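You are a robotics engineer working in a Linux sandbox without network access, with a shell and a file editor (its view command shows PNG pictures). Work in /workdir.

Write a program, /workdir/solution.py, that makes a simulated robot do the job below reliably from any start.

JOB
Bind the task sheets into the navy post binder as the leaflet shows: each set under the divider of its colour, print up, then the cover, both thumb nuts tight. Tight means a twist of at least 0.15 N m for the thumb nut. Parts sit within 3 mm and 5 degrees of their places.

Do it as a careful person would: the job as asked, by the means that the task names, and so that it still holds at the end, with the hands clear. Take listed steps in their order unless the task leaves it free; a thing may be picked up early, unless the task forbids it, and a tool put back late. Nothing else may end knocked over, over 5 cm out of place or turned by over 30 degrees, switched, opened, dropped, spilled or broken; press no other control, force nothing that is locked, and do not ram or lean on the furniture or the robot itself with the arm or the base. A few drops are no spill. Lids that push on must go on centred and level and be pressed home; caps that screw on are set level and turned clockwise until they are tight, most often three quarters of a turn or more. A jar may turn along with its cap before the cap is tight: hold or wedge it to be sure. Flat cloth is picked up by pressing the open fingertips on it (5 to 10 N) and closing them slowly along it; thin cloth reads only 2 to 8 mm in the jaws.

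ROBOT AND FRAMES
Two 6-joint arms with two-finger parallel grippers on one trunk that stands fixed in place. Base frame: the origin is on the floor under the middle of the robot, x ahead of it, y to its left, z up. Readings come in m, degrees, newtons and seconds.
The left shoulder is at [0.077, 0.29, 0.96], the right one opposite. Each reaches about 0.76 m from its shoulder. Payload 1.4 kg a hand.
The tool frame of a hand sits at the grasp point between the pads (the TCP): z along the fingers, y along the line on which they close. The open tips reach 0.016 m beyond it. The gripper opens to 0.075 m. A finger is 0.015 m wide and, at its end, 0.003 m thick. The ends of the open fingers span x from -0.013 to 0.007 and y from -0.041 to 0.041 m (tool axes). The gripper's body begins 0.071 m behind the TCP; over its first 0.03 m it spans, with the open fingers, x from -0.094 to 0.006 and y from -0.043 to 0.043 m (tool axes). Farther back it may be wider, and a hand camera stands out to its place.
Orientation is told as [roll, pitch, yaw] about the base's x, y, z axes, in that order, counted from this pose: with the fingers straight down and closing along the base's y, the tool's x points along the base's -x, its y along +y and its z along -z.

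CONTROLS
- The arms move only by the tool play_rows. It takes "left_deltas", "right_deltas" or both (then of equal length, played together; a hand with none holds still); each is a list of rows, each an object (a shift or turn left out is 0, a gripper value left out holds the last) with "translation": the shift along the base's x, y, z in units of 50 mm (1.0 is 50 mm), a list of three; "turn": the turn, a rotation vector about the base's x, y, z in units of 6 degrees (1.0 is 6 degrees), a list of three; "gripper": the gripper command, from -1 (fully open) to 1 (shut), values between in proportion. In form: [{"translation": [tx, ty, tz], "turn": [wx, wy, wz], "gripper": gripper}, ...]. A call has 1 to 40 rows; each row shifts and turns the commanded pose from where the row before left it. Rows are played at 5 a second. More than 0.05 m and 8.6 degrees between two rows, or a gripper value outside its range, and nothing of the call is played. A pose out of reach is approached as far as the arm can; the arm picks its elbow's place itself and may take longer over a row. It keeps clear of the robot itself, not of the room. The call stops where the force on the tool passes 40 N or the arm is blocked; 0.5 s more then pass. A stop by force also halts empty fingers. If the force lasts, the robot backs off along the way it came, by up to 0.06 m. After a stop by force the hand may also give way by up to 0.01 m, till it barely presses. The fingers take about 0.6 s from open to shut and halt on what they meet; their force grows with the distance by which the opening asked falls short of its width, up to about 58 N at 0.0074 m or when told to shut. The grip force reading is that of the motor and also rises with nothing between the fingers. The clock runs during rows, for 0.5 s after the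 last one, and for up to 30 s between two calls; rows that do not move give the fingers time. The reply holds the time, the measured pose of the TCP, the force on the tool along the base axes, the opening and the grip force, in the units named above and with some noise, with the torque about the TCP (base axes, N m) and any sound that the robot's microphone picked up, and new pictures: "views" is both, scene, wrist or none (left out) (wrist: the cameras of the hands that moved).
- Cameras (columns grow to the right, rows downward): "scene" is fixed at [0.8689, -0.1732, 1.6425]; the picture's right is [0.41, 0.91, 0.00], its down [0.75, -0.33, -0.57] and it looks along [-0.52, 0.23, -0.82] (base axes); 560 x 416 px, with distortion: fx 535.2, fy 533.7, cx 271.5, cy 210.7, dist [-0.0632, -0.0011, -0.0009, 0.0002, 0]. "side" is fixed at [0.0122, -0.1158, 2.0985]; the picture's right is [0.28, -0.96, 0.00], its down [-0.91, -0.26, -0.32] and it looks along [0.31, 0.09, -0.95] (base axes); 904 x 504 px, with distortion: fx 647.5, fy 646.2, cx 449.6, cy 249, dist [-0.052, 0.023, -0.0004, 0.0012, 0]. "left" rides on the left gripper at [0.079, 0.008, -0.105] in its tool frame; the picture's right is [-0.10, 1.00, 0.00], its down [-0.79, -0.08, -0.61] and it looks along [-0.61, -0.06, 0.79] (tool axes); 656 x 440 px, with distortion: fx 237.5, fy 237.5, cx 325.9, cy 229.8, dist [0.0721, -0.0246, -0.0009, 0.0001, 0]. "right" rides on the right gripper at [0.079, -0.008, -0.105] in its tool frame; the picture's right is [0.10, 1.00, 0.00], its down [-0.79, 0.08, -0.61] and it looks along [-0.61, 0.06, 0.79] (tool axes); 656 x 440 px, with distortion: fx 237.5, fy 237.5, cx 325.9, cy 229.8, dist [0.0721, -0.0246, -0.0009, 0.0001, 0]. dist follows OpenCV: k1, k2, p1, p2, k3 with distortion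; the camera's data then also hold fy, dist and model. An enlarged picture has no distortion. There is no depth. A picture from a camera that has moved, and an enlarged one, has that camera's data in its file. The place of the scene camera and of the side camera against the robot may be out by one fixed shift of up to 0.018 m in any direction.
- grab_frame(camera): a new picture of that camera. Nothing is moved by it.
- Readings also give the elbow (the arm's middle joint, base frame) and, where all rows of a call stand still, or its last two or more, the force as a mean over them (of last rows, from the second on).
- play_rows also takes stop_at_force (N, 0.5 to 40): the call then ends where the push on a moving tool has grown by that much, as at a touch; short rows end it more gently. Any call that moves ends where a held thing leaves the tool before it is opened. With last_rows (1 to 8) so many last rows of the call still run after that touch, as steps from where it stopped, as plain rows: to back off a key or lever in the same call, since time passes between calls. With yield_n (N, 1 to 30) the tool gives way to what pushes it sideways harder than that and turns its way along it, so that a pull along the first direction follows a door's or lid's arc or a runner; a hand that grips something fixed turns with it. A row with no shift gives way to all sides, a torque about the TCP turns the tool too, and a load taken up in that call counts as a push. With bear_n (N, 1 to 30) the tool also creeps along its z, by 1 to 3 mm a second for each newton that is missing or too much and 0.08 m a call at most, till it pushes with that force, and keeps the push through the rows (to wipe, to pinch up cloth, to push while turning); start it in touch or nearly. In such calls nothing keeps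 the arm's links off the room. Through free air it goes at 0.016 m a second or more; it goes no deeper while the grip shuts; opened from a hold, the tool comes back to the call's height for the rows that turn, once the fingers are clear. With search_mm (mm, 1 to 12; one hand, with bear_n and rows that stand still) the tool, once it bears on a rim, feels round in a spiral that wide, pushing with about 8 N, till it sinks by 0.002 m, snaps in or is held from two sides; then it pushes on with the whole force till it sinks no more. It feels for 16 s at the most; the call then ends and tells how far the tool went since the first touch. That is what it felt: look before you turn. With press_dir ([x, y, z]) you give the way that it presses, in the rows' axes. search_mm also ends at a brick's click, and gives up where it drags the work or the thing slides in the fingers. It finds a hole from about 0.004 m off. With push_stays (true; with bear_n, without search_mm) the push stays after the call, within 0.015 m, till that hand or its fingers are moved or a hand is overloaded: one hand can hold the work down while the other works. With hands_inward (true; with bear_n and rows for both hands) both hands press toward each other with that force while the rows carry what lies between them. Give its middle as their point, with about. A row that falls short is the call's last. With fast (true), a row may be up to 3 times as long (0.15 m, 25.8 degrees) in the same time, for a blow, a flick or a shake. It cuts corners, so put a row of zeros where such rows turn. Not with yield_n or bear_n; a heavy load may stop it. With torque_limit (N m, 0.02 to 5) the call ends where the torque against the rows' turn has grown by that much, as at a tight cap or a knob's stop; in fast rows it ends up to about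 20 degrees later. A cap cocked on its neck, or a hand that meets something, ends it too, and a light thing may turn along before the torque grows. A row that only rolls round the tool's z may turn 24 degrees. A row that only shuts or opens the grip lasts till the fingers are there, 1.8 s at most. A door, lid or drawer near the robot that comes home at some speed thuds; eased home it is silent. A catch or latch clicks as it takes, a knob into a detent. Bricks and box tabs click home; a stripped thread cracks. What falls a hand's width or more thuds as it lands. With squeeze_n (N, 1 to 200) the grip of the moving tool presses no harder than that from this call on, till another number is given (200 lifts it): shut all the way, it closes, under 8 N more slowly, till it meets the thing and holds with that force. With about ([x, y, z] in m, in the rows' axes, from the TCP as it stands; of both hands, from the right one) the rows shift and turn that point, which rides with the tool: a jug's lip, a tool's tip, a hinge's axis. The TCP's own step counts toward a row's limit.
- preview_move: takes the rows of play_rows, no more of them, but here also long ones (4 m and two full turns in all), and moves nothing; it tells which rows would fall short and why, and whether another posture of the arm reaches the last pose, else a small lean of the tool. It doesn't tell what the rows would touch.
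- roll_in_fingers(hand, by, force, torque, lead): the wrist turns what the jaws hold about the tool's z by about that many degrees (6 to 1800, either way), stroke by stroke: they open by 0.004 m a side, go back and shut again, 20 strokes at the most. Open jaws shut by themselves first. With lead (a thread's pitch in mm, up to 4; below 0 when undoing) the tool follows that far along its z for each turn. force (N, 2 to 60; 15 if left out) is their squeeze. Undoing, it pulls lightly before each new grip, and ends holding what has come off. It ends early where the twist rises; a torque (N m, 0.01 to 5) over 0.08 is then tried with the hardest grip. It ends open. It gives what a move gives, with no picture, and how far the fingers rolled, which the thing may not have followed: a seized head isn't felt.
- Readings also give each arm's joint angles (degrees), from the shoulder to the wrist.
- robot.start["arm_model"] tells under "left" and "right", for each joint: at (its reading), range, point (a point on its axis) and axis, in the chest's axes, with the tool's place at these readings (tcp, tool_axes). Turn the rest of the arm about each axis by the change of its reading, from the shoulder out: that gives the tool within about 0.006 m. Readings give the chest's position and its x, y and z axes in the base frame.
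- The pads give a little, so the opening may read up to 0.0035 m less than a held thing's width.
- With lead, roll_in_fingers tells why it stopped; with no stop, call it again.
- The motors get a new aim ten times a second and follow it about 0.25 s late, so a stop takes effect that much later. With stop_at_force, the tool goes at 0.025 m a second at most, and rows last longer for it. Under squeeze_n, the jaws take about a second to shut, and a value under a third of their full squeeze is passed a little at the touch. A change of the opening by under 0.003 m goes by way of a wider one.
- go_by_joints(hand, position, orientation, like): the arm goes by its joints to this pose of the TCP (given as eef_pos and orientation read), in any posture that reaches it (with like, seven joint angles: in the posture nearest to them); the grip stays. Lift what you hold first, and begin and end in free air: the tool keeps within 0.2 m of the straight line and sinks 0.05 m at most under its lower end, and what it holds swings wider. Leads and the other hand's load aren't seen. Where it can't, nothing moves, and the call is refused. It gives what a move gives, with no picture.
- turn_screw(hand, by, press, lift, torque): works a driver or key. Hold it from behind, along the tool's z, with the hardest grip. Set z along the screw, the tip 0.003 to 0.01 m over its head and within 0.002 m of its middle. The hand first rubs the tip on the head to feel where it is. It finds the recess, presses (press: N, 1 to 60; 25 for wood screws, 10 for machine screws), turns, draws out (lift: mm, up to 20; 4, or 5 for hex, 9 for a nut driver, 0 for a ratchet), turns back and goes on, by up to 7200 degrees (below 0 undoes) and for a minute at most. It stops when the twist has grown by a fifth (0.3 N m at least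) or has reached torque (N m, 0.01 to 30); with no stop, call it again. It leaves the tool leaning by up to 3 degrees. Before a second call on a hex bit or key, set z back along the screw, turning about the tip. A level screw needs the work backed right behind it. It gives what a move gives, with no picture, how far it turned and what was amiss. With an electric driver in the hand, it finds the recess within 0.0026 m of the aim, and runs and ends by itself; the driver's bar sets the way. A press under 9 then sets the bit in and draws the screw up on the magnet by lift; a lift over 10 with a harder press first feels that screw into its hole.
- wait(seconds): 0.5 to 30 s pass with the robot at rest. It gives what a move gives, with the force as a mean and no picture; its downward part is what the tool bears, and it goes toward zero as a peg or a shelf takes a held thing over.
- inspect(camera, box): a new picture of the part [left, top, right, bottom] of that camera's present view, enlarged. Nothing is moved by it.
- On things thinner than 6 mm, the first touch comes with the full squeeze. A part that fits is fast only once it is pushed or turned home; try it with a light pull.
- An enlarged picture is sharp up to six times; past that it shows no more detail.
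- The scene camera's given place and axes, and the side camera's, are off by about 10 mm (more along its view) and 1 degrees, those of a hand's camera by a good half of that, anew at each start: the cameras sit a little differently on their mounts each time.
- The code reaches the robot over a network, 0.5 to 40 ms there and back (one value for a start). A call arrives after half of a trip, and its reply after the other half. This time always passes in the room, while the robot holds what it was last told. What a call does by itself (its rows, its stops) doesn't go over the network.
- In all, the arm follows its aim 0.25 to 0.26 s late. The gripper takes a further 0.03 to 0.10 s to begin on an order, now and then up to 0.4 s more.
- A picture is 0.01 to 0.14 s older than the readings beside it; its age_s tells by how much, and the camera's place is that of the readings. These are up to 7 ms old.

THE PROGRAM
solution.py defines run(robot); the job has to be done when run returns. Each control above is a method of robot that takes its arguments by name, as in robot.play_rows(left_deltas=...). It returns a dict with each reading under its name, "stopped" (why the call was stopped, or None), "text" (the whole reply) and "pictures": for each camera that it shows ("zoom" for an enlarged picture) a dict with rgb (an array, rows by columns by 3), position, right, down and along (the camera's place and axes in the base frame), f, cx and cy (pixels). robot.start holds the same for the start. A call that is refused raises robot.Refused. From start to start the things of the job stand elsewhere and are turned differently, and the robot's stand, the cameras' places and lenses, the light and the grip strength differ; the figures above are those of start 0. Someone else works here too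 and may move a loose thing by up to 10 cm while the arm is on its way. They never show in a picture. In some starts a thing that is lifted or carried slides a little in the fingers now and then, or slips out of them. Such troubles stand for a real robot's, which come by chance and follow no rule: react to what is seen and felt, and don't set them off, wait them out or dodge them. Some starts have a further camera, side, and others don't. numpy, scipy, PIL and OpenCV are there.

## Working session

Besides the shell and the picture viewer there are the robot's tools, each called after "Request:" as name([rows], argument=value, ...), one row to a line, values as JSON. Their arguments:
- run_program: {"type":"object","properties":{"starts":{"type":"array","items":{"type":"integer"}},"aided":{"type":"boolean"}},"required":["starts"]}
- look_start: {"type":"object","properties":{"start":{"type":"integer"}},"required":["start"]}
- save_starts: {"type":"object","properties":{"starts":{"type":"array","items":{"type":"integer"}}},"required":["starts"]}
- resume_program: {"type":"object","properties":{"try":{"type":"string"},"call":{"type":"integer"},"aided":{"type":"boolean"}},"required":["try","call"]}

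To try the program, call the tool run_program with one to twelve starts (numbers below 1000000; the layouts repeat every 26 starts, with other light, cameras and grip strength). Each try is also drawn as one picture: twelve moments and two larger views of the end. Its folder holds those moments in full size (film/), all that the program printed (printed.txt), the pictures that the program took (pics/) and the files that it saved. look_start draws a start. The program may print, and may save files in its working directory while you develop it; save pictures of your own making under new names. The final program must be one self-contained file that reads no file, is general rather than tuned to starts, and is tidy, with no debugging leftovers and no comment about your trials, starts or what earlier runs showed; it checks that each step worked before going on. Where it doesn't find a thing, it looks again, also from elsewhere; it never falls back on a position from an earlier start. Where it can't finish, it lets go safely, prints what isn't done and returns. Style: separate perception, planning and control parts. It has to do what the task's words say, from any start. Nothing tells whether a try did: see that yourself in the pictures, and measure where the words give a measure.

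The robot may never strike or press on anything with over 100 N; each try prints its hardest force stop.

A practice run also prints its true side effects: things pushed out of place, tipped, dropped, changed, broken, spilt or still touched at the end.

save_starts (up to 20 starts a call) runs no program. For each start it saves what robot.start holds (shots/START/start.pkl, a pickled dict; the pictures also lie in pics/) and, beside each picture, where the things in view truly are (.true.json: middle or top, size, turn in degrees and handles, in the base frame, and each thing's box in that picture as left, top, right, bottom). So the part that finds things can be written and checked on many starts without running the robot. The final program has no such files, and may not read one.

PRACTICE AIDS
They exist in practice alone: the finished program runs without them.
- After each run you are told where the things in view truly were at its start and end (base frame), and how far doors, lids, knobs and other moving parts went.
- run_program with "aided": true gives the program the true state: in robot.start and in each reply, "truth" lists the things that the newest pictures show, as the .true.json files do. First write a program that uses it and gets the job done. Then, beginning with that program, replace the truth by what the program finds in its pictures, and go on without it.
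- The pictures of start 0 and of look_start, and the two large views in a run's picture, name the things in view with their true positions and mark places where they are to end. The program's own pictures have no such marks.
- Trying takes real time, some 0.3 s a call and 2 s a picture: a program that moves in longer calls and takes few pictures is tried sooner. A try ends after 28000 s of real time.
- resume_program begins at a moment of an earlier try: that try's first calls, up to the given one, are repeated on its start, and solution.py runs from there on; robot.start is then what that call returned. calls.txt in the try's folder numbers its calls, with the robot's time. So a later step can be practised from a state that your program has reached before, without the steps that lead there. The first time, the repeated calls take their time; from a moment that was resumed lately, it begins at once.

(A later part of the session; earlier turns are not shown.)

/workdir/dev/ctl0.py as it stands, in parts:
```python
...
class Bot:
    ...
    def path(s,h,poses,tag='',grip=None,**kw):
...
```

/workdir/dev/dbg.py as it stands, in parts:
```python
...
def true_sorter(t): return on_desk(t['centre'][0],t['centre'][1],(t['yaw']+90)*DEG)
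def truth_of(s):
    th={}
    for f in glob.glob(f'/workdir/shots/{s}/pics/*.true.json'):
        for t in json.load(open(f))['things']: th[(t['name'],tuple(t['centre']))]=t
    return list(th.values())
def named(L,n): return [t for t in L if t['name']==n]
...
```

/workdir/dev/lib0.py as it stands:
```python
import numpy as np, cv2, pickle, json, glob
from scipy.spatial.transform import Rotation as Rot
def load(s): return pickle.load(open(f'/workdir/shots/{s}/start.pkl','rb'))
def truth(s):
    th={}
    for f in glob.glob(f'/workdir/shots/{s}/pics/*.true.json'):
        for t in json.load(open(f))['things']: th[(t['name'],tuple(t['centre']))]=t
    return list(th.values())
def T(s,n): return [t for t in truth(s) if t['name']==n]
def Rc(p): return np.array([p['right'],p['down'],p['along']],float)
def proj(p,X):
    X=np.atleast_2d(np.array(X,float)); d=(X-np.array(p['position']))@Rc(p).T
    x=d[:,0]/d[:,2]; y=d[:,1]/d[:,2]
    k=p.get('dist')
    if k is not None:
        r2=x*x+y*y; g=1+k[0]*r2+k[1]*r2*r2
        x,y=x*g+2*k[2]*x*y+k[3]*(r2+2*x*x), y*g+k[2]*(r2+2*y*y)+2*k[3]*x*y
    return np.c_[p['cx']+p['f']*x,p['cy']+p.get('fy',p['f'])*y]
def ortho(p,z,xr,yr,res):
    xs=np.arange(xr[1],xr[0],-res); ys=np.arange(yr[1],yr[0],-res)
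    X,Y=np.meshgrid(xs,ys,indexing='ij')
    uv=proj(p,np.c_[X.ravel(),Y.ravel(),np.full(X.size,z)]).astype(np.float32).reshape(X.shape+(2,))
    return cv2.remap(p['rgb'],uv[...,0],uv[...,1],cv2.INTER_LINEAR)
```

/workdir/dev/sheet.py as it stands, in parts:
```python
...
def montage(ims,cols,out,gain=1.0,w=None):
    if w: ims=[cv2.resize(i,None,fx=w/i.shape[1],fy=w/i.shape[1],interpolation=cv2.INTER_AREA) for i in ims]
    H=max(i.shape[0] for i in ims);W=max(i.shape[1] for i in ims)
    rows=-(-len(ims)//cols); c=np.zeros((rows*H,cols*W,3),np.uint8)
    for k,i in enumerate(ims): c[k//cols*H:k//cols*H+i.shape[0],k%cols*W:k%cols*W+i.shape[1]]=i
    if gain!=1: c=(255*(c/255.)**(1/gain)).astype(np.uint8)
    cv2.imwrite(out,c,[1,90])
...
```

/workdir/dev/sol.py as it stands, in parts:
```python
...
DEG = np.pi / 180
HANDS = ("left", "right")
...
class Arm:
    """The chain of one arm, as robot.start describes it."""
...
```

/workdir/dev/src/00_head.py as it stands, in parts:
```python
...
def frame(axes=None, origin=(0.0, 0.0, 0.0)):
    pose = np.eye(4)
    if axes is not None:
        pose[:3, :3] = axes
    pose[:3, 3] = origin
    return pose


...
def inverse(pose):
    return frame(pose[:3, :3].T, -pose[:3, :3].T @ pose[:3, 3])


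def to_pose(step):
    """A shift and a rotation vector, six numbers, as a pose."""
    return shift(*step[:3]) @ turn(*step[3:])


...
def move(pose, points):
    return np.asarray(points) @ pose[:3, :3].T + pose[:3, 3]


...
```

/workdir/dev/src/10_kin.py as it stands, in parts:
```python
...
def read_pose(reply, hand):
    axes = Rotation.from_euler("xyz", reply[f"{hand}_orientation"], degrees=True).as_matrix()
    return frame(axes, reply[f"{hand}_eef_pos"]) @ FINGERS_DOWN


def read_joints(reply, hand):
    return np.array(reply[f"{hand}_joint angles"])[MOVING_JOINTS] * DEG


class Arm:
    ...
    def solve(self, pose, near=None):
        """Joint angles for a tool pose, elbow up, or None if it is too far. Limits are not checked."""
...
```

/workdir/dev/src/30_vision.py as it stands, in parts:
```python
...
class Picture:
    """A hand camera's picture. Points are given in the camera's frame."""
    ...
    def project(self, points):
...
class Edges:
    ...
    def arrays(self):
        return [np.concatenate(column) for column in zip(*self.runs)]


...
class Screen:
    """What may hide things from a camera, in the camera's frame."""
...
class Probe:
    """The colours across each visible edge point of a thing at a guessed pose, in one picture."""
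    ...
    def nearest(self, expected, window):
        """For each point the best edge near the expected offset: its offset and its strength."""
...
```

```bash
cd /workdir; cat dev/ctl0.py dev/kin0.py dev/sheet.py; cat solution.py
```

```text
from kin0 import *
import time
def pose(r,h):
    return np.array(r[h+'_eef_pos']), Rot.from_euler('xyz',r[h+'_orientation'],degrees=True).as_matrix()@R0
def joints(r,h): return np.radians(np.array(r[h+'_joint angles'])[[0,1,3,4,5,6]])
def rv(R): return Rot.from_matrix(R).as_rotvec()
def RV(v): return Rot.from_rotvec(v).as_matrix()
class Bot:
    def __init__(s,robot):
        s.robot=robot; s.r=robot.start; s.log=[]; s.pics=[]
        s.arm={h:Arm(robot.start['arm_model'][h]) for h in ('left','right')} if 'arm_model' in robot.start else {'left':L,'right':Rr}
        s.cmd={h:pose(s.r,h) for h in ('left','right')}
    def rec(s,r,tag=''):
        if 'left_eef_pos' in r: s.r=r
        s.log.append(dict(tag=tag,cmd=dict(s.cmd),r={k:v for k,v in r.items() if k!='pictures'},pics={c:{k:v for k,v in p.items() if k!='rgb'} for c,p in r.get('pictures',{}).items()}))
        for c,p in r.get('pictures',{}).items(): s.pics.append(dict(p,cam=c,tag=tag,r={k:v for k,v in s.r.items() if k!='pictures'},truth=r.get('truth')))
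        if r.get('stopped'): print('STOP',tag,r['stopped'])
        return r
    def path(s,h,poses,tag='',grip=None,**kw):
        rows=[]; p,R=s.cmd[h]
        for p1,R1 in poses:
            d=p1-p; w=rv(R1@R.T); n=max(1,int(np.ceil(max(np.linalg.norm(d)/kw.get('step',0.025),np.degrees(np.linalg.norm(w))/6))))
            for i in range(n):
                rows.append({'translation':list(d/n/0.05),'turn':list(np.degrees(w)/n/6)})
                if grip is not None: rows[-1]['gripper']=grip
            p,R=p1,R1
        kw.pop('step',None)
        s.cmd[h]=(p,R)
        for i in range(0,len(rows),40): r=s.rec(s.robot.play_rows(**{h+'_deltas':rows[i:i+40]},**kw),tag)
        if r.get('stopped') and 'commanded pose is now' in r['stopped']: s.cmd[h]=pose(r,h)
        if np.linalg.norm(pose(r,h)[0]-s.cmd[h][0])>0.03: s.show(h); s.save(); raise RuntimeError('short '+r['text'])
        return r
    def shift(s,h,d,w=(0,0,0),**kw):
        p,R=s.cmd[h]; return s.path(h,[(p+np.array(d),RV(np.array(w))@R)],**kw)
    def jmove(s,h,p,R,**kw):
        a=s.arm[h]; q0=a.ik(*s.cmd[h],joints(s.r,h))[0]; q1,e=a.ik(np.array(p),R)
        if e>1e-3 or a.margin(q1)<0: raise RuntimeError(f'UNREACH {np.degrees(q1).round()} {e}')
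        n=int(np.ceil(np.degrees(np.abs(q1-q0).max())/4))+1
        return s.path(h,[a.fk(q0+(q1-q0)*k/n)[:2] for k in range(1,n+1)],**kw)
    def settle(s,h,p,R,n=2,**kw):
        for i in range(n):
            pm,Rm=pose(s.r,h); s.shift(h,np.array(p)-pm,rv(R@Rm.T),**kw)
        pm,Rm=pose(s.r,h); print('settle',h,((pm-p)*1e3).round(1),np.degrees(rv(Rm@R.T)).round(2))
    def grip(s,h,w,**kw):
        return s.rec(s.robot.play_rows(**{h+'_deltas':[{'gripper':float(np.clip(1-2*w/0.075,-1,1))}]},**kw),'grip')
    def grab(s,c,tag=''): return s.rec(s.robot.grab_frame(camera=c),tag)['pictures'][c]
    def zoom(s,c,pic,X,rad,tag=''):
        u=proj(pic,X)[0]; r=rad*pic['f']/((np.array(X)-pic['position'])@pic['along']); H,W=pic['rgb'].shape[:2]
        b=[max(0,int(u[0]-r*W/H)),max(0,int(u[1]-r)),min(W,int(u[0]+r*W/H)),min(H,int(u[1]+r))]
        return s.rec(s.robot.inspect(camera=c,box=b),tag+'@'+c)['pictures']['zoom']
    def save(s,n='log.pkl'): pickle.dump(dict(log=s.log,pics=s.pics,start={k:v for k,v in s.robot.start.items()}),open(n,'wb'))
    def show(s,h,tag=''):
        r=s.r; p,R=pose(r,h); print(tag,r['clock'],p,r[h+'_orientation'],'lag',((p-s.cmd[h][0])*1e3).round(1),np.degrees(rv(R@s.cmd[h][1].T)).round(1),np.degrees(joints(r,h)).round(1),'F',r[h+'_ft_force'],r[h+'_wrist_torque'],r[h+'_opening'],r[h+'_grip_force'])

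def tiltR(t,yaw=0): return RV([0,0,np.radians(yaw)])@R0@RV([0,-np.radians(t),0])
from lib0 import *
class Arm:
    def __init__(s,m,chest=(0,0,0.96)):
        idx=[0,1,3,4,5,6]
        s.q0=np.radians(np.array(m['at'])[idx]); s.rng=np.radians(np.array(m['range'])[idx])
        s.p=np.array(m['point'])[idx]+chest; a=np.array(m['axis'])[idx]; s.a=a/np.linalg.norm(a,axis=1)[:,None]
        s.t=np.array(m['tcp'])+chest; s.R=Rot.from_matrix(np.array(m['tool_axes']).T).as_matrix()
    def fk(s,q):
        R=np.eye(3); t=np.zeros(3); P=[];A=[]
        for i in range(6):
            P.append(R@s.p[i]+t); A.append(R@s.a[i])
            Ri=Rot.from_rotvec(s.a[i]*(q[i]-s.q0[i])).as_matrix()
            t=t+R@(s.p[i]-Ri@s.p[i]); R=R@Ri
        return R@s.t+t,R@s.R,np.array(P),np.array(A)
    def ik(s,p,R,q=None):
        q=s.seed(p,R) if q is None else q.copy()
        for i in range(40):
            t,Rq,P,A=s.fk(q)
            e=np.r_[p-t,0.2*Rot.from_matrix(R@Rq.T).as_rotvec()]
            if np.linalg.norm(e)<1e-5: break
            J=np.vstack([np.cross(A,t-P).T,0.2*A.T])
            d=np.linalg.solve(J.T@J+1e-5*np.eye(6),J.T@e); q=q+d*min(1,0.4/np.abs(d).max())
        return q,np.linalg.norm(e)
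    def seed(s,p,R):
        q=s.q0.copy(); W=p-0.167*R[:,2]-s.p[0]; W0=s.t-s.p[0]
        q[0]+=s.a[0][2]*(np.arctan2(W[1],W[0])-np.arctan2(W0[1],W0[0]))
        q[1:5]=np.radians([50,90,0,90]);q[5]=0
        t,Rq,P,A=s.fk(q); best=None
        n=A[1]; z=R[:,2]; u=z-n*(z@n); u/=np.linalg.norm(u)
        z0=Rq[:,2]; q[3]+=np.arctan2(np.cross(z0,u)@n,z0@u)
        t,Rq,P,A=s.fk(q); z0=Rq[:,2]; q[4]+=np.arctan2(np.cross(z0,z)@A[4],z0@z)
        t,Rq,P,A=s.fk(q); z0=Rq[:,0]; q[5]+=np.arctan2(np.cross(z0,R[:,0])@A[5],z0@R[:,0])
        return q
    def margin(s,q): return np.degrees(np.minimum(q-s.rng[:,0],s.rng[:,1]-q)).min()
m=load(0)['arm_model']; L=Arm(m['left']); Rr=Arm(m['right'])
R0=np.diag([-1.,1,-1])
def flatR(h,pitch,phi=0):
    "tool holding a sheet: h = heading from fore edge to spine, pitch down, phi = tool turned toward page top"
    h,pitch,phi=np.radians([h,pitch,phi])
    z=np.array([np.cos(h)*np.cos(pitch),np.sin(h)*np.cos(pitch),-np.sin(pitch)]); x=np.array([-np.sin(h),np.cos(h),0]); y=np.cross(z,x)
    return np.c_[x,y,z]@Rot.from_rotvec([0,-phi,0]).as_matrix()
if __name__=='__main__':
    t,R,P,A=Rr.fk(Rr.q0); print(np.linalg.norm(np.diff(P,axis=0),axis=1), np.linalg.norm(t-P[-1]))
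    for nm,arm in (('R',Rr),('L',L)):
      print(nm,'pick')
      for tilt in (0,20,40):
        for x,y in [(0.47,0.09),(0.42,0.09),(0.47,0.02),(0.47,-0.1),(0.47,-0.345),(0.37,-0.2),(0.32,-0.2)]:
            R=R0@Rot.from_rotvec([0,-np.radians(tilt),0]).as_matrix()
            o=[]
            for z in (0.885,0.95,1.07):
                q,e=arm.ik(np.array([x,y,z]),R); o.append(str(np.round(np.degrees(q)).astype(int)) if e<1e-3 else 'no')
            print(tilt,x,y,o)
    for nm,arm in (('R',Rr),('L',L)):
      print(nm,'place')
      for x,y in [(0.33,0.1),(0.33,0.2),(0.33,0.3),(0.38,0.2),(0.38,0.3),(0.38,0.4),(0.42,0.5)]:
        for h in ((0,20,40,60,80) if nm=='R' else (-60,-40,-20,0,30,60,90)):
            R=flatR(h,10); q,e=arm.ik(np.array([x,y,0.795]),R)
            P=arm.fk(q)[2]
            print(x,y,h,np.round(np.degrees(q)).astype(int) if e<1e-3 else 'no','margin %.0f'%arm.margin(q),'j4',P[3].round(2),'j6',P[5].round(2))
import sys,pickle,cv2,numpy as np
def montage(ims,cols,out,gain=1.0,w=None):
    if w: ims=[cv2.resize(i,None,fx=w/i.shape[1],fy=w/i.shape[1],interpolation=cv2.INTER_AREA) for i in ims]
    H=max(i.shape[0] for i in ims);W=max(i.shape[1] for i in ims)
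    rows=-(-len(ims)//cols); c=np.zeros((rows*H,cols*W,3),np.uint8)
    for k,i in enumerate(ims): c[k//cols*H:k//cols*H+i.shape[0],k%cols*W:k%cols*W+i.shape[1]]=i
    if gain!=1: c=(255*(c/255.)**(1/gain)).astype(np.uint8)
    cv2.imwrite(out,c,[1,90])
if __name__=='__main__':
    d=pickle.load(open(f'/workdir/runs/{sys.argv[1]}/log.pkl','rb'))
    idx=eval(sys.argv[2]) if len(sys.argv)>2 else range(len(d['pics']))
    ims=[]
    for i in idx:
        p=d['pics'][i]; im=p['rgb'][...,::-1].copy(); cv2.putText(im,f"{i} {p['cam']} {p['tag']}",(4,16),0,0.55,(0,255,255),1); ims.append(im)
    montage(ims,int(sys.argv[3]) if len(sys.argv)>3 else 2,'/workdir/out/a.jpg',float(sys.argv[4]) if len(sys.argv)>4 else 1.4,int(sys.argv[5]) if len(sys.argv)>5 else None)
import sys,os; sys.path.insert(0,'/workdir/dev')
from ctl0 import *
def run(robot):
    b=Bot(robot); rng=np.random.default_rng(1)
    for c,p in robot.start['pictures'].items(): b.pics.append(dict(p,cam=c,tag='start',r={k:v for k,v in robot.start.items() if k!='pictures'}))
    def ok(h,p,R):
        a=b.arm[h]; q,e=a.ik(np.array(p),R); return e<1e-3 and a.margin(q)>4
    for h,sg in (('left',1),('right',-1)):
        p,R=b.cmd[h]; b.jmove(h,[0.33,p[1],1.06],tiltR(25))
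    b.jmove('right',[0.3,-0.5,1.06],tiltR(25))
    for h in ('left','right'):
        n=0
        while n<16:
            p=[rng.uniform(0.26,0.42),rng.uniform(0.0,0.5) if h=='left' else rng.uniform(-0.35,0.15),rng.uniform(1.02,1.12)]
            R=RV([np.radians(rng.uniform(-25,25)),0,0])@tiltR(rng.uniform(-5,35),rng.uniform(-60,60))
            if not ok(h,p,R): continue
            try: b.jmove(h,p,R)
            except RuntimeError as e: print('short'); b.cmd[h]=pose(b.r,h); continue
            b.grab(h,f'{h}{n}'); n+=1
        if h=='left': b.jmove('left',[0.3,0.55,1.06],tiltR(25))
    b.jmove('right',[0.33,0.2,1.1],flatR(40,10))
    for p,hh,pt,ph in (([0.33,0.27,0.95],40,10,0),([0.33,0.27,0.86],40,10,0),([0.33,0.22,0.86],60,5,30),([0.36,0.3,0.85],70,8,30)):
        b.jmove('right',p,flatR(hh,pt,ph)); b.grab('right','flat')
    b.shift('right',[0,0,0.1])
    for w in (0.075,0.04,0.0):
        b.grip('right',w); b.grab('right',f'g{w}'); b.rec(robot.inspect(camera='right',box=[200,150,460,330]),f'g{w}')
    b.save()
```

View /workdir/start0/pics/000_scene.png

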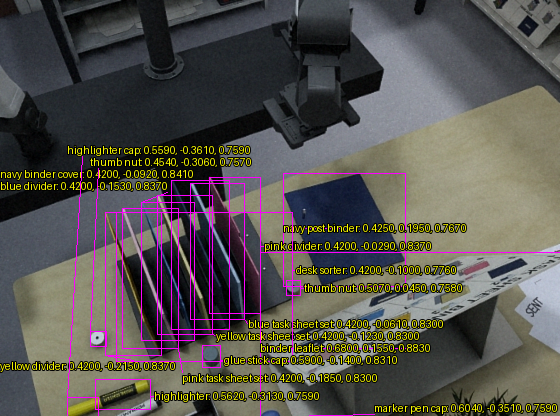

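```bash
cd /workdir; ls runs/003_start2/pics runs/003_start2; ls runs/006_start2; python3 -c "
import sys; sys.path.insert(0,'dev')
from dbg import *
for t in truth_of(2): print(t)
"
```

```text
runs/003_start2:
calls.txt
film
film.png
pics
printed.txt
solution.py

runs/003_start2/pics:
000_left.json
000_left.png
000_right.json
000_right.png
000_scene.json
000_scene.png
000_side.json
000_side.png
001_zoom.json
001_zoom.png
002_zoom.json
002_zoom.png
003_zoom.json
003_zoom.png
004_zoom.json
004_zoom.png
005_zoom.json
005_zoom.png
006_zoom.json
006_zoom.png
007_zoom.json
007_zoom.png
008_zoom.json
008_zoom.png
009_zoom.json
009_zoom.png
calls.txt
film
film.png
log.pkl
pics
printed.txt
solution.py
{'name': 'navy post binder', 'centre': [0.424, 0.223, 0.767], 'size': [0.17, 0.22, 0.034], 'yaw': 160.0, 'tilt': 0, 'foot_top_z': [0.75, 0.784], 'box': [318, 103, 509, 234]}
{'name': 'yellow task sheet set', 'centre': [0.413, -0.12, 0.83], 'size': [0.148, 0.21, 0.004], 'yaw': -75.0, 'tilt': 90, 'foot_top_z': [0.756, 0.904], 'box': [13, 122, 139, 309]}
{'name': 'yellow divider', 'centre': [0.414, -0.212, 0.837], 'size': [0.162, 0.21, 0.002], 'yaw': 90.0, 'tilt': 91, 'foot_top_z': [0.756, 0.918], 'box': [-23, 128, 96, 328]}
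{'name': 'pink task sheet set', 'centre': [0.413, -0.182, 0.83], 'size': [0.148, 0.21, 0.004], 'yaw': -75.0, 'tilt': 90, 'foot_top_z': [0.756, 0.904], 'box': [-23, 127, 112, 327]}
{'name': 'pink divider', 'centre': [0.413, -0.026, 0.837], 'size': [0.162, 0.21, 0.002], 'yaw': 90.0, 'tilt': 91, 'foot_top_z': [0.756, 0.918], 'box': [136, 117, 235, 268]}
{'name': 'blue task sheet set', 'centre': [0.413, -0.058, 0.83], 'size': [0.148, 0.21, 0.004], 'yaw': -75.0, 'tilt': 90, 'foot_top_z': [0.756, 0.904], 'box': [91, 117, 193, 279]}
{'name': 'blue divider', 'centre': [0.413, -0.15, 0.837], 'size': [0.162, 0.21, 0.002], 'yaw': 90.0, 'tilt': 91, 'foot_top_z': [0.756, 0.918], 'box': [-18, 124, 138, 335]}
{'name': 'navy binder cover', 'centre': [0.413, -0.089, 0.841], 'size': [0.17, 0.22, 0.003], 'yaw': -76.0, 'tilt': 90, 'foot_top_z': [0.756, 0.926], 'box': [18, 115, 171, 308]}
{'name': 'thumb nut', 'centre': [0.497, 0.005, 0.763], 'size': [0.025, 0.025, 0.014], 'yaw': -168.0, 'tilt': 0, 'foot_top_z': [0.756, 0.77], 'box': [265, 231, 277, 245]}
{'name': 'thumb nut', 'centre': [0.345, -0.268, 0.757], 'size': [0.025, 0.025, 0.014], 'yaw': 48.0, 'tilt': 0, 'foot_top_z': [0.75, 0.764]}
{'name': 'desk sorter', 'centre': [0.413, -0.097, 0.776], 'size': [0.27, 0.21, 0.052], 'yaw': -90.0, 'tilt': 0, 'foot_top_z': [0.75, 0.802], 'box': [48, 109, 291, 243]}
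{'name': 'binder leaflet', 'centre': [0.672, 0.172, 0.883], 'size': [0.42, 0.193, 0.265], 'yaw': -90.0, 'tilt': 0, 'foot_top_z': [0.75, 1.015], 'box': [259, 255, 545, 467]}
{'name': 'highlighter cap', 'centre': [0.559, -0.361, 0.759], 'size': [0.018, 0.018, 0.046], 'yaw': 178.0, 'tilt': 90, 'foot_top_z': [0.748, 0.77]}
{'name': 'glue stick cap', 'centre': [0.59, -0.14, 0.831], 'size': [0.025, 0.025, 0.03], 'yaw': -90.0, 'tilt': 0, 'foot_top_z': [0.816, 0.846]}
{'name': 'highlighter', 'centre': [0.562, -0.313, 0.759], 'size': [0.018, 0.018, 0.126], 'yaw': 177.0, 'tilt': 90, 'foot_top_z': [0.748, 0.77]}
{'name': 'glue stick', 'centre': [0.59, -0.14, 0.793], 'size': [0.025, 0.025, 0.087], 'yaw': -90.0, 'tilt': 0, 'foot_top_z': [0.75, 0.837]}
```

```bash
cd /workdir; cat > dev/t.py <<'E'
from dbg import *
for s in range(26):
    tr=truth_of(s); b=named(tr,'navy post binder')[0]; so=named(tr,'desk sorter')[0]; S=true_sorter(so)
    lf=named(tr,'binder leaflet'); g=named(tr,'glue stick')
    o=f"{s:2d} S{so['centre'][:2]} {so['yaw']+90:.0f} B{b['centre'][:2]} {b['yaw']:.0f} L{lf[0]['centre'][:2] if lf else ''} {lf[0]['yaw']+90 if lf else 0:.0f} G{g[0]['centre'][:2] if g else ''}"
    for n in named(tr,'thumb nut'): o+=f" N{n['centre']} t{n['tilt']} {(move(inverse(S),n['centre'])[:2]*1e3).round().astype(int)}"
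    print(o)
print(sorted({t['name'] for s in range(26) for t in truth_of(s)}))
E
python3 dev/t.py
```

```text
 0 S[0.42, -0.1] 0 B[0.425, 0.195] 83 L[0.68, 0.155] 0 G N[0.507, 0.045, 0.758] t7 [ 87 145] N[0.454, -0.306, 0.757] t0 [  34 -206]
 1 S[0.47, -0.05] 0 B[0.464, 0.311] -19 L[0.706, 0.219] 1 G[0.64, -0.09] N[0.369, 0.121, 0.757] t0 [-101  171] N[0.516, -0.236, 0.757] t0 [  46 -186]
 2 S[0.413, -0.097] 0 B[0.424, 0.223] 160 L[0.672, 0.172] 0 G[0.59, -0.14] N[0.497, 0.005, 0.763] t0 [ 84 102] N[0.345, -0.268, 0.757] t0 [ -68 -171]
 3 S[0.42, -0.1] 0 B[0.427, 0.25] 60 L[0.68, 0.155] 0 G N[0.434, 0.078, 0.757] t0 [ 14 178] N[0.285, -0.001, 0.757] t0 [-135   99]
 4 S[0.455, -0.168] 5 B[0.466, 0.132] 103 L 0 G N[0.358, -0.076, 0.763] t0 [-89 100] N[0.375, -0.031, 0.758] t8 [-68 143]
 5 S[0.461, -0.23] -7 B[0.476, 0.157] -112 L[0.73, 0.055] 0 G N[0.453, -0.043, 0.757] t0 [-31 185] N[0.544, -0.115, 0.763] t0 [ 68 124]
 6 S[0.437, -0.104] -1 B[0.407, 0.198] 168 L 0 G[0.59, -0.19] N[0.3, -0.051, 0.757] t0 [-138   51] N[0.398, -0.391, 0.757] t0 [ -34 -288]
 7 S[0.372, -0.106] 0 B[0.379, 0.25] 66 L[0.63, 0.155] 0 G N[0.458, 0.08, 0.757] t0 [ 86 186] N[0.227, 0.092, 0.757] t0 [-145  198]
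 8 S[0.47, -0.15] 0 B[0.462, 0.224] 178 L 0 G N[0.578, 0.0, 0.757] t0 [108 150] N[0.56, -0.359, 0.757] t0 [  90 -209]
 9 S[0.404, -0.099] -2 B[0.416, 0.25] 126 L[0.68, 0.155] 0 G N[0.298, 0.04, 0.76] t39 [-111  135] N[0.417, 0.018, 0.763] t0 [  9 117]
10 S[0.473, -0.002] 1 B[0.459, 0.339] -112 L[0.718, 0.269] 1 G N[0.431, 0.116, 0.763] t4 [-40 119] N[0.517, 0.148, 0.757] t0 [ 47 149]
11 S[0.458, -0.217] 2 B[0.446, 0.109] 82 L[0.688, 0.06] 1 G N[0.517, -0.106, 0.763] t0 [ 63 109] N[0.491, -0.038, 0.757] t0 [ 39 178]
12 S[0.464, -0.061] -4 B[0.46, 0.259] -165 L[0.72, 0.204] 1 G N[0.392, 0.074, 0.763] t0 [-81 130] N[0.581, 0.069, 0.76] t41 [108 138]
13 S[0.442, 0.015] 1 B[0.435, 0.371] 163 L[0.68, 0.255] 0 G N[0.417, 0.145, 0.763] t0 [-23 130] N[0.347, 0.192, 0.757] t0 [-92 179]
14 S[0.417, -0.175] -4 B[0.433, 0.225] -176 L[0.669, 0.104] 1 G N[0.366, 0.027, 0.757] t0 [-65 198] N[0.466, 0.06, 0.757] t0 [ 32 238]
15 S[0.47, -0.2] 0 B[0.47, 0.106] -106 L 0 G N[0.447, -0.38, 0.757] t0 [ -23 -180] N[0.421, -0.044, 0.757] t0 [-49 156]
16 S[0.47, -0.2] 0 B[0.508, 0.15] -166 L[0.73, 0.055] 0 G N[0.498, -0.027, 0.757] t0 [ 28 173] N[0.354, 0.028, 0.757] t0 [-116  228]
17 S[0.47, -0.05] 0 B[0.455, 0.327] 163 L[0.715, 0.207] 0 G N[0.515, 0.128, 0.757] t0 [ 45 178] N[0.371, 0.123, 0.757] t0 [-99 173]
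18 S[0.47, -0.15] 0 B[0.489, 0.169] 13 L[0.721, 0.11] -1 G N[0.564, -0.006, 0.759] t29 [ 94 144] N[0.418, -0.322, 0.757] t0 [ -52 -172]
19 S[0.47, -0.15] 0 B[0.446, 0.17] 175 L[0.714, 0.111] -1 G N[0.565, -0.005, 0.758] t7 [ 95 145] N[0.395, -0.331, 0.757] t0 [ -75 -181]
20 S[0.455, -0.016] -3 B[0.477, 0.313] -85 L[0.713, 0.262] -1 G N[0.563, 0.091, 0.763] t0 [102 113] N[0.453, 0.177, 0.757] t0 [-12 193]
21 S[0.47, -0.2] 0 B[0.471, 0.121] -56 L 0 G N[0.442, -0.414, 0.757] t0 [ -28 -214] N[0.361, -0.056, 0.758] t7 [-109  144]
22 S[0.441, -0.126] -1 B[0.407, 0.129] -96 L[0.667, 0.119] -1 G[0.59, -0.19] N[0.305, -0.078, 0.757] t0 [-137   46] N[0.531, -0.022, 0.763] t0 [ 88 106]
23 S[0.408, -0.069] 2 B[0.418, 0.257] -65 L[0.68, 0.205] 0 G N[0.496, 0.102, 0.757] t0 [ 94 168] N[0.321, 0.07, 0.76] t39 [-82 142]
24 S[0.447, -0.095] -2 B[0.427, 0.241] -124 L[0.68, 0.155] 0 G N[0.34, 0.019, 0.76] t39 [-111  110] N[0.496, -0.284, 0.757] t0 [  56 -187]
25 S[0.382, -0.024] 4 B[0.377, 0.227] -94 L[0.63, 0.205] 0 G N[0.244, 0.089, 0.757] t0 [-130  122] N[0.363, -0.226, 0.757] t0 [ -33 -200]
['binder leaflet', 'blue divider', 'blue task sheet set', 'desk sorter', 'glue stick', 'glue stick cap', 'highlighter', 'highlighter cap', 'marker pen', 'marker pen cap', 'navy binder cover', 'navy post binder', 'pink divider', 'pink task sheet set', 'thumb nut', 'yellow divider', 'yellow task sheet set']
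```

```bash
cd /workdir; cat > dev/t2.py <<'E'
from dbg import *
for run in ('005_start2','006_start2','006_start7','006_start13'):
    d=pickle.load(open(f'/workdir/runs/{run}/log.pkl','rb'))
    A={h:Arm(d['start'],h) for h in HANDS}; prev={}; rows=[]
    for l in d['log']:
        r=l['r']
        if 'left_eef_pos' not in r: continue
        for h in HANDS:
            q=A[h].solve(read_pose(r,h),read_joints(r,h)); c=A[h].solve(frame(l['cmd'][h][1],l['cmd'][h][0]),q)
            if c is None: continue
            if h in prev and np.abs(c-prev[h][0]).max()>1e-4: rows.append(np.r_[c-prev[h][0],q-prev[h][1],q-c,h=='left']/DEG)
            prev[h]=c,q
    R=np.array(rows); print(run,len(R))
    if run[2]=='5':
        for r in R[-34:]: print(r[:6].round(2),r[6:12].round(2),r[12:18].round(2))
    else:
      for hh in (0,1):
        S=R[(R[:,18]>0)==hh]
        print(' pos',[f"{np.median(S[S[:,j]>3,12+j]):.2f}±{np.std(S[S[:,j]>3,12+j]):.2f}" for j in range(6)]); print(' neg',[f"{np.median(S[S[:,j]<-3,12+j]):.2f}±{np.std(S[S[:,j]<-3,12+j]):.2f}" for j in range(6)])
E
python3 dev/t2.py
```

```text
005_start2 77
[-0.09 -0.24  0.59 -0.35 -0.09 -0.02] [-0.04 -0.16  0.47 -0.31 -0.03 -0.01] [ 0.22  0.38 -0.23  0.48  0.55 -0.11]
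[-0.09 -0.24  0.58 -0.35 -0.09 -0.02] [-0.13 -0.29  0.53 -0.37 -0.14  0.01] [ 0.18  0.32 -0.29  0.47  0.5  -0.07]
[-0.1  -0.24  0.58 -0.35 -0.09 -0.02] [-0.12 -0.17  0.52 -0.25 -0.13  0.02] [ 0.15  0.39 -0.34  0.57  0.47 -0.03]
[-0.1  -0.24  0.58 -0.35 -0.09 -0.02] [-0.1  -0.17  0.56 -0.41 -0.09 -0.02] [ 0.16  0.46 -0.36  0.51  0.47 -0.03]
[ 0.1   0.23 -0.57  0.35  0.09  0.02] [ 0.04 -0.03 -0.25  0.05 -0.06 -0.02] [ 0.1   0.19 -0.03  0.21  0.32 -0.07]
[ 0.1   0.24 -0.58  0.35  0.09  0.02] [ 0.02  0.1  -0.68  0.01  0.01  0.04] [ 0.02  0.06 -0.13 -0.13  0.23 -0.06]
[ 0.09  0.24 -0.58  0.35  0.09  0.02] [ 0.05  0.02 -0.37  0.13  0.05  0.  ] [-0.03 -0.16  0.08 -0.35  0.19 -0.07]
[ 0.09  0.24 -0.59  0.35  0.09  0.02] [ 0.14  0.26 -0.59  0.33  0.04  0.01] [ 0.02 -0.15  0.08 -0.37  0.14 -0.09]
[ 0.09  0.24 -0.59  0.36  0.09  0.02] [ 0.02  0.28 -0.64  0.36  0.02  0.  ] [-0.05 -0.11  0.03 -0.37  0.06 -0.1 ]
[ 0.09  0.25 -0.59  0.36  0.09  0.02] [ 0.12  0.21 -0.76  0.55  0.02  0.  ] [-0.03 -0.14 -0.13 -0.18 -0.01 -0.12]
[ 0.   -0.34  0.08  0.26  0.   -0.  ] [ 0.   -0.   -0.03  0.03  0.    0.  ] [-0.03  0.19 -0.24 -0.41 -0.01 -0.12]
[-0.   -0.34  0.07  0.26 -0.    0.  ] [-0.   -0.15 -0.01  0.39 -0.    0.01] [-0.03  0.38 -0.32 -0.28 -0.01 -0.11]
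[ 0.   -0.34  0.07  0.27  0.   -0.  ] [ 0.01 -0.43  0.29  0.13 -0.08 -0.02] [-0.01  0.29 -0.11 -0.41 -0.09 -0.13]
[-0.   -0.34  0.07  0.27 -0.   -0.  ] [-0.08 -0.24 -0.01  0.26  0.02  0.01] [-0.09  0.38 -0.19 -0.43 -0.07 -0.12]
[ 0.   -0.34  0.07  0.27  0.   -0.  ] [ 0.02 -0.33  0.23  0.09 -0.08 -0.02] [-0.07  0.39 -0.02 -0.61 -0.15 -0.14]
[-0.   -0.33  0.06  0.27 -0.    0.  ] [ 0.05 -0.36  0.02  0.35  0.05  0.01] [-0.02  0.36 -0.06 -0.54 -0.1  -0.13]
[-0.    0.34 -0.06 -0.27 -0.    0.  ] [-0.01  0.02 -0.02  0.11 -0.01 -0.05] [-0.03  0.05 -0.01 -0.16 -0.11 -0.18]
[ 0.    0.34 -0.06 -0.27  0.    0.  ] [ 0.03  0.05 -0.02 -0.03  0.03  0.01] [-0.01 -0.24  0.04  0.08 -0.08 -0.17]
[-0.    0.34 -0.07 -0.27 -0.    0.  ] [-0.01  0.56 -0.36  0.02 -0.01  0.  ] [-0.01 -0.01 -0.25  0.37 -0.09 -0.17]
[ 0.    0.34 -0.07 -0.27  0.    0.  ] [ 0.04  0.34 -0.05 -0.17  0.03  0.06] [ 0.03 -0.01 -0.23  0.46 -0.05 -0.11]
[-0.    0.34 -0.07 -0.26 -0.    0.  ] [-0.09  0.24 -0.06 -0.18  0.01  0.  ] [-0.06 -0.11 -0.22  0.55 -0.04 -0.1 ]
[-0.    0.34 -0.08 -0.26 -0.   -0.  ] [ 0.06  0.25 -0.04 -0.1  -0.03 -0.06] [ 0.   -0.2  -0.18  0.72 -0.07 -0.16]
[-0.    0.34 -0.08 -0.26 -0.   -0.  ] [-0.06  0.3   0.05 -0.47  0.05 -0.04] [-0.06 -0.24 -0.05  0.51 -0.03 -0.2 ]
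[ 0.    0.34 -0.09 -0.26 -0.    0.  ] [-0.05  0.38 -0.02 -0.37 -0.05 -0.01] [-0.11 -0.21  0.02  0.4  -0.08 -0.21]
[ 0.    0.34 -0.09 -0.26 -0.    0.  ] [ 0.01  0.38 -0.11 -0.16 -0.    0.05] [-0.11 -0.17  0.01  0.5  -0.08 -0.16]
[-0.    0.35 -0.09 -0.25 -0.   -0.  ] [ 0.    0.46 -0.3  -0.16  0.    0.  ] [-0.1  -0.06 -0.2   0.59 -0.07 -0.16]
[ 0.    0.35 -0.1  -0.25  0.   -0.  ] [ 0.08  0.36 -0.   -0.46  0.09 -0.03] [-0.02 -0.05 -0.11  0.38  0.02 -0.19]
[-0.    0.35 -0.1  -0.25 -0.    0.  ] [-0.11  0.27 -0.06 -0.23 -0.11 -0.02] [-0.13 -0.12 -0.06  0.4  -0.09 -0.22]
[-0.   -0.35  0.1   0.25  0.   -0.  ] [-0.03 -0.05 -0.17  0.1  -0.04  0.04] [-0.16  0.17 -0.33  0.26 -0.13 -0.18]
[ 0.   -0.35  0.1   0.25  0.   -0.  ] [ 0.03 -0.03  0.05 -0.13  0.03 -0.05] [-0.13  0.49 -0.38 -0.12 -0.1  -0.23]
[ 0.   -0.35  0.09  0.25  0.   -0.  ] [ 0.01 -0.28  0.12  0.05  0.    0.05] [-0.13  0.56 -0.36 -0.32 -0.1  -0.18]
[ 0.   -0.35  0.09  0.26  0.    0.  ] [ 0.08 -0.47  0.35  0.12  0.08  0.02] [-0.05  0.43 -0.09 -0.46 -0.02 -0.16]
[ 0.   -0.34  0.09  0.26  0.   -0.  ] [ 0.01 -0.28  0.05  0.12 -0.    0.05] [-0.04  0.49 -0.13 -0.59 -0.02 -0.11]
[-0.   -0.34  0.08  0.26  0.   -0.  ] [ 0.02 -0.41 -0.04  0.45 -0.08 -0.02] [-0.02  0.42 -0.25 -0.41 -0.1  -0.13]
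006_start2 41
 pos ['-0.04±0.14', '0.02±0.68', '-0.07±1.81', '-0.15±3.80', '-0.19±1.92', '-0.27±0.18']
 neg ['-0.06±0.25', '0.19±1.16', '-0.20±2.58', '0.27±2.29', '0.16±1.80', '0.26±0.65']
 pos ['-0.10±0.15', '-0.09±0.16', '-0.24±0.29', '-0.15±0.24', '-0.33±0.15', '-0.45±0.29']
 neg ['0.08±0.27', '0.32±0.24', '-0.08±0.25', '0.54±0.17', '0.35±0.09', '0.20±0.20']
006_start7 41
 pos ['-0.09±0.07', '-0.10±0.83', '-0.10±2.01', '-0.30±3.76', '-0.27±1.89', '-0.43±0.14']
 neg ['0.05±0.22', '0.18±1.44', '0.14±2.90', '0.25±2.66', '0.37±1.88', '0.42±0.70']
 pos ['0.03±0.17', '-0.14±0.31', '-0.00±0.31', '-0.02±0.09', '-0.45±0.13', '-0.37±0.24']
 neg ['0.07±0.17', '0.01±0.14', '0.04±0.46', '0.38±0.39', '0.49±0.18', '0.12±0.23']
006_start13 41
 pos ['-0.10±0.08', '-0.06±0.74', '-0.39±1.73', '-0.01±3.70', '-0.27±1.85', '-0.40±0.12']
 neg ['-0.07±0.18', '0.31±1.27', '-0.16±2.67', '0.36±2.22', '0.27±1.73', '0.28±0.68']
 pos ['0.04±0.11', '-0.35±0.27', '0.01±0.18', '-0.18±0.16', '-0.28±0.16', '-0.14±0.18']
 neg ['0.03±0.29', '0.08±0.10', '0.44±0.51', '0.38±0.30', '0.41±0.10', '0.26±0.28']
```

```bash
cd /workdir; python3 dev/sheet.py 006_start7 "[40,41,43,45]" 2 1.8
```

```text
(no output)
```

View /workdir/out/a.jpg

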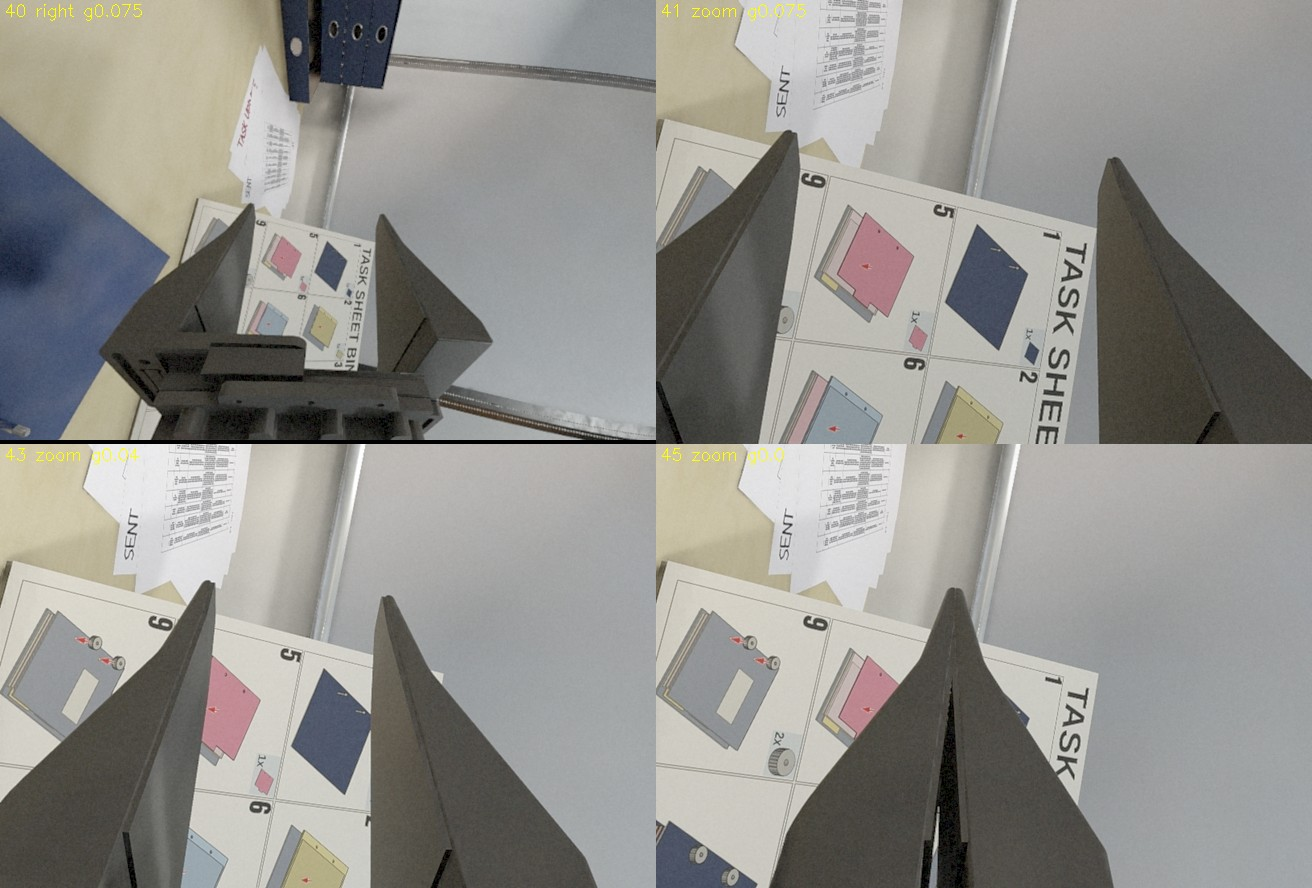

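```bash
cd /workdir; python3 - <<'E'
import sys; sys.path.insert(0,'dev')
from dbg import *
d=pickle.load(open('runs/006_start7/log.pkl','rb'))
ims=[]
for i,(x0,y0) in ((41,(60,110)),(41,(400,130)),(45,(230,120))):
    im=d['pics'][i]['rgb'][y0:y0+140,x0:x0+130,::-1]
    im=cv2.resize(im,None,fx=4,fy=4,interpolation=cv2.INTER_CUBIC); ims.append(im)
montage(ims,3,'out/a.jpg',2.2)
for i in (41,43,45): p=d['pics'][i]; print(p['f'],p['cx'],p['cy'],p['r']['right_opening'],[k for k in p if k not in('rgb','r','truth')])
print(d['pics'][40]['along'],d['pics'][41]['along'])
E
```

```text
591.5 318.3 196.9 0.0751 ['position', 'right', 'down', 'along', 'f', 'cx', 'cy', 'age_s', 'cam', 'tag']
591.5 318.3 196.9 0.04 ['position', 'right', 'down', 'along', 'f', 'cx', 'cy', 'age_s', 'cam', 'tag']
591.5 318.3 196.9 0.0 ['position', 'right', 'down', 'along', 'f', 'cx', 'cy', 'age_s', 'cam', 'tag']
[ 0.99  0.13 -0.05] [ 0.99  0.13 -0.05]
```

View /workdir/out/a.jpg

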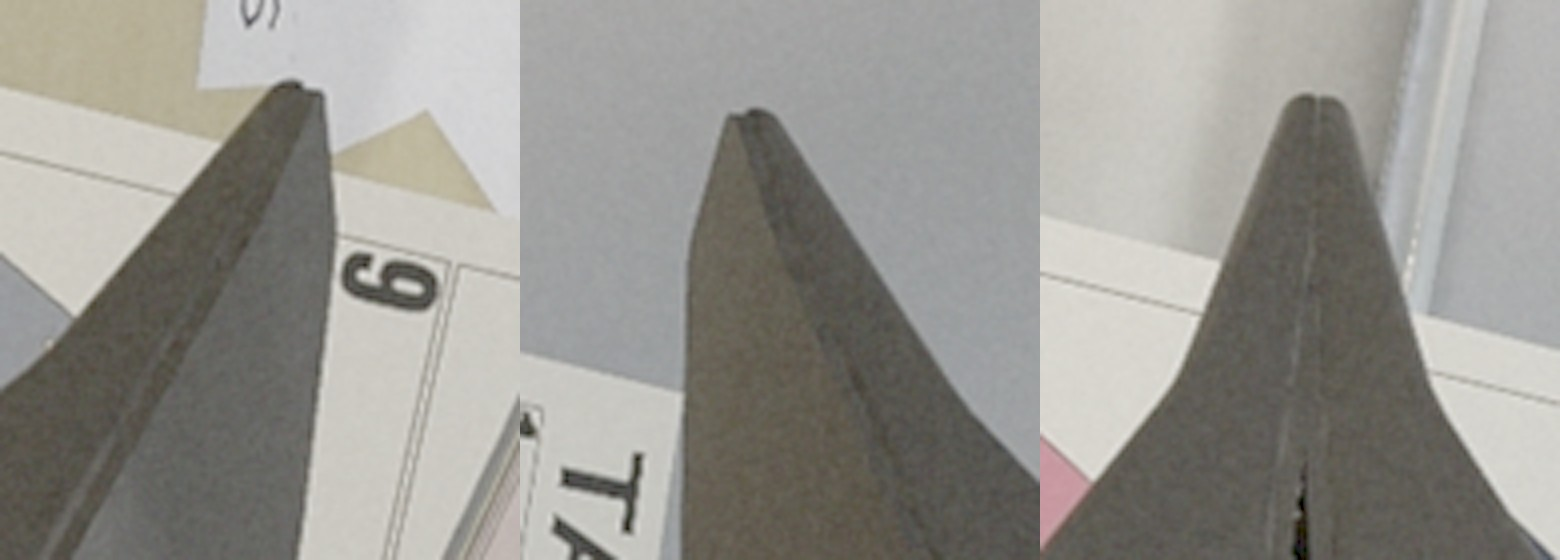

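```bash
cd /workdir; cat >> dev/dbg.py <<'E'

from scipy.spatial import cKDTree
NOSCREEN=Screen([],np.zeros((0,3)),np.zeros(0))
def refine(entries,x0,sig,iters=6,windows=(3,2,1.5,1.2,1,1),verbose=True):
    """entries: dict(pic, shape=fn(x)->shape, pose=fn(x)->pose in camera, screen). Gauss-Newton on x."""
    x=np.array(x0,float); x0=x.copy(); sig=np.array(sig,float)
    for it in range(iters):
        H=np.diag(1/sig**2); g=-(x-x0)/sig**2; tot=0;n=0;hit=0
        for e in entries:
            pose=e['pose'](x); sh=e['shape'](x); eye=inverse(pose)[:3,3]
            p=Probe(e['pic'],sh,pose,e.get('screen',NOSCREEN),10)
            if p.count<4: continue
            P0=sh(eye)[0].arrays()[0]; idx=cKDTree(P0).query(p.points)[1]
            w=windows[min(it,len(windows)-1)]; f,s=p.nearest(np.zeros(p.count),w)
            J=np.zeros((p.count,len(x)))
            for k in e.get('vars',range(len(x))):
                y=x.copy(); y[k]+=1e-6; P=e['shape'](y)(eye)[0].arrays()[0]
                if len(P)!=len(P0): continue
                J[:,k]=((e['pic'].project(move(e['pose'](y),P[idx]))-p.pixels)*p.normals).sum(1)/1e-6
            t=p.weights*np.minimum(1,s/0.3)/(1+(f/(0.6*w))**2)**2/0.5**2
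            H+=J.T@(J*t[:,None]); g+=J.T@(t*f); n+=p.count; hit+=((abs(f)<1)&(s>0.06)).sum(); tot+=np.minimum(f**2,1).sum()
        x+=np.linalg.solve(H,g)
        if verbose: print(it,n,round(hit/n,3),round(np.sqrt(tot/n),3))
    return x,np.sqrt(np.diag(np.linalg.inv(H)))
def mount_of(p,r,h):
    axes=Rotation.from_matrix(np.c_[p['right'],p['down'],p['along']]).as_matrix()
    return inverse(read_pose(r,h))@frame(axes,p['position'])
E
cat > dev/t.py <<'E'
from dbg import *
from scipy.optimize import least_squares
d=pickle.load(open('/workdir/runs/006_start7/log.pkl','rb'))
p=d['pics'][41]; pic=Picture(p); M=mount_of(p,p['r'],'right')
obs=[(0,-1,.0751,140.,132.8),(1,-1,.0751,143.7,168.2),(2,-1,.0751,129.5,131),(3,-1,.0751,69.5,198.5),(0,1,.0751,452,158.5),(1,1,.0751,441.7,190.7),(2,1,.0751,462,158),(3,1,.0751,510,230),
(0,1,0,298.5,143.5),(2,-1,0,293,144.2),(2,1,0,304,144.5),(3,-1,0,263.5,216.5),(3,1,0,327.5,217.5),(4,-1,0,131,390),(4,1,0,449,408),(4,1,.04,586,416)]
def res(x):
    V=x[6:].reshape(-1,3); T=inverse(M@to_pose(x[:6]))
    r=[pic.project(move(T,np.array([V[k,0],s*(V[k,1]+o/2),V[k,2]])))-(u,v) for k,s,o,u,v in obs]
    return np.r_[np.ravel(r),x[:3]/0.005,x[3:6]/0.01,V[:2,1]/1e-4,(V[:2,2]-0.016)/2e-4,(V[0,0]+V[1,0])/1e-3]
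o=least_squares(res,np.r_[np.zeros(6),0.004,0,.016,-0.004,0,.016,.004,.002,.016,.005,.007,-.01,.005,.02,-.04])
print(o.fun.round(1)); print(o.x[:6]*1e3); print(o.x[6:].reshape(-1,3)*1e3)
E
python3 dev/t.py
```

```text
[-0.5 -0.8 -0.6 -0.3 -0.1 -0.3  1.2  0.8 -0.7 -1.  -0.2  0.3 -0.2 -0.1  0.8  1.7 -0.2  1.5  0.3 -0.1  0.3  0.5  0.7 -2.9  0.9  0.8 -0.8  1.2 -1.1 -0.3  0.4 -1.1  0.6 -0.5 -0.4  0.1  0.9  0.1  0.1
 -0.2 -0.1  0.1 -0.1]
[ 2.95 -2.67 -1.78  0.53  9.2   0.84]
[[  5.14   0.01  15.98]
 [ -5.21  -0.02  16.02]
 [  7.57   1.29  12.42]
 [  7.11   6.41 -13.13]
 [ 10.92  21.74 -57.12]]
```

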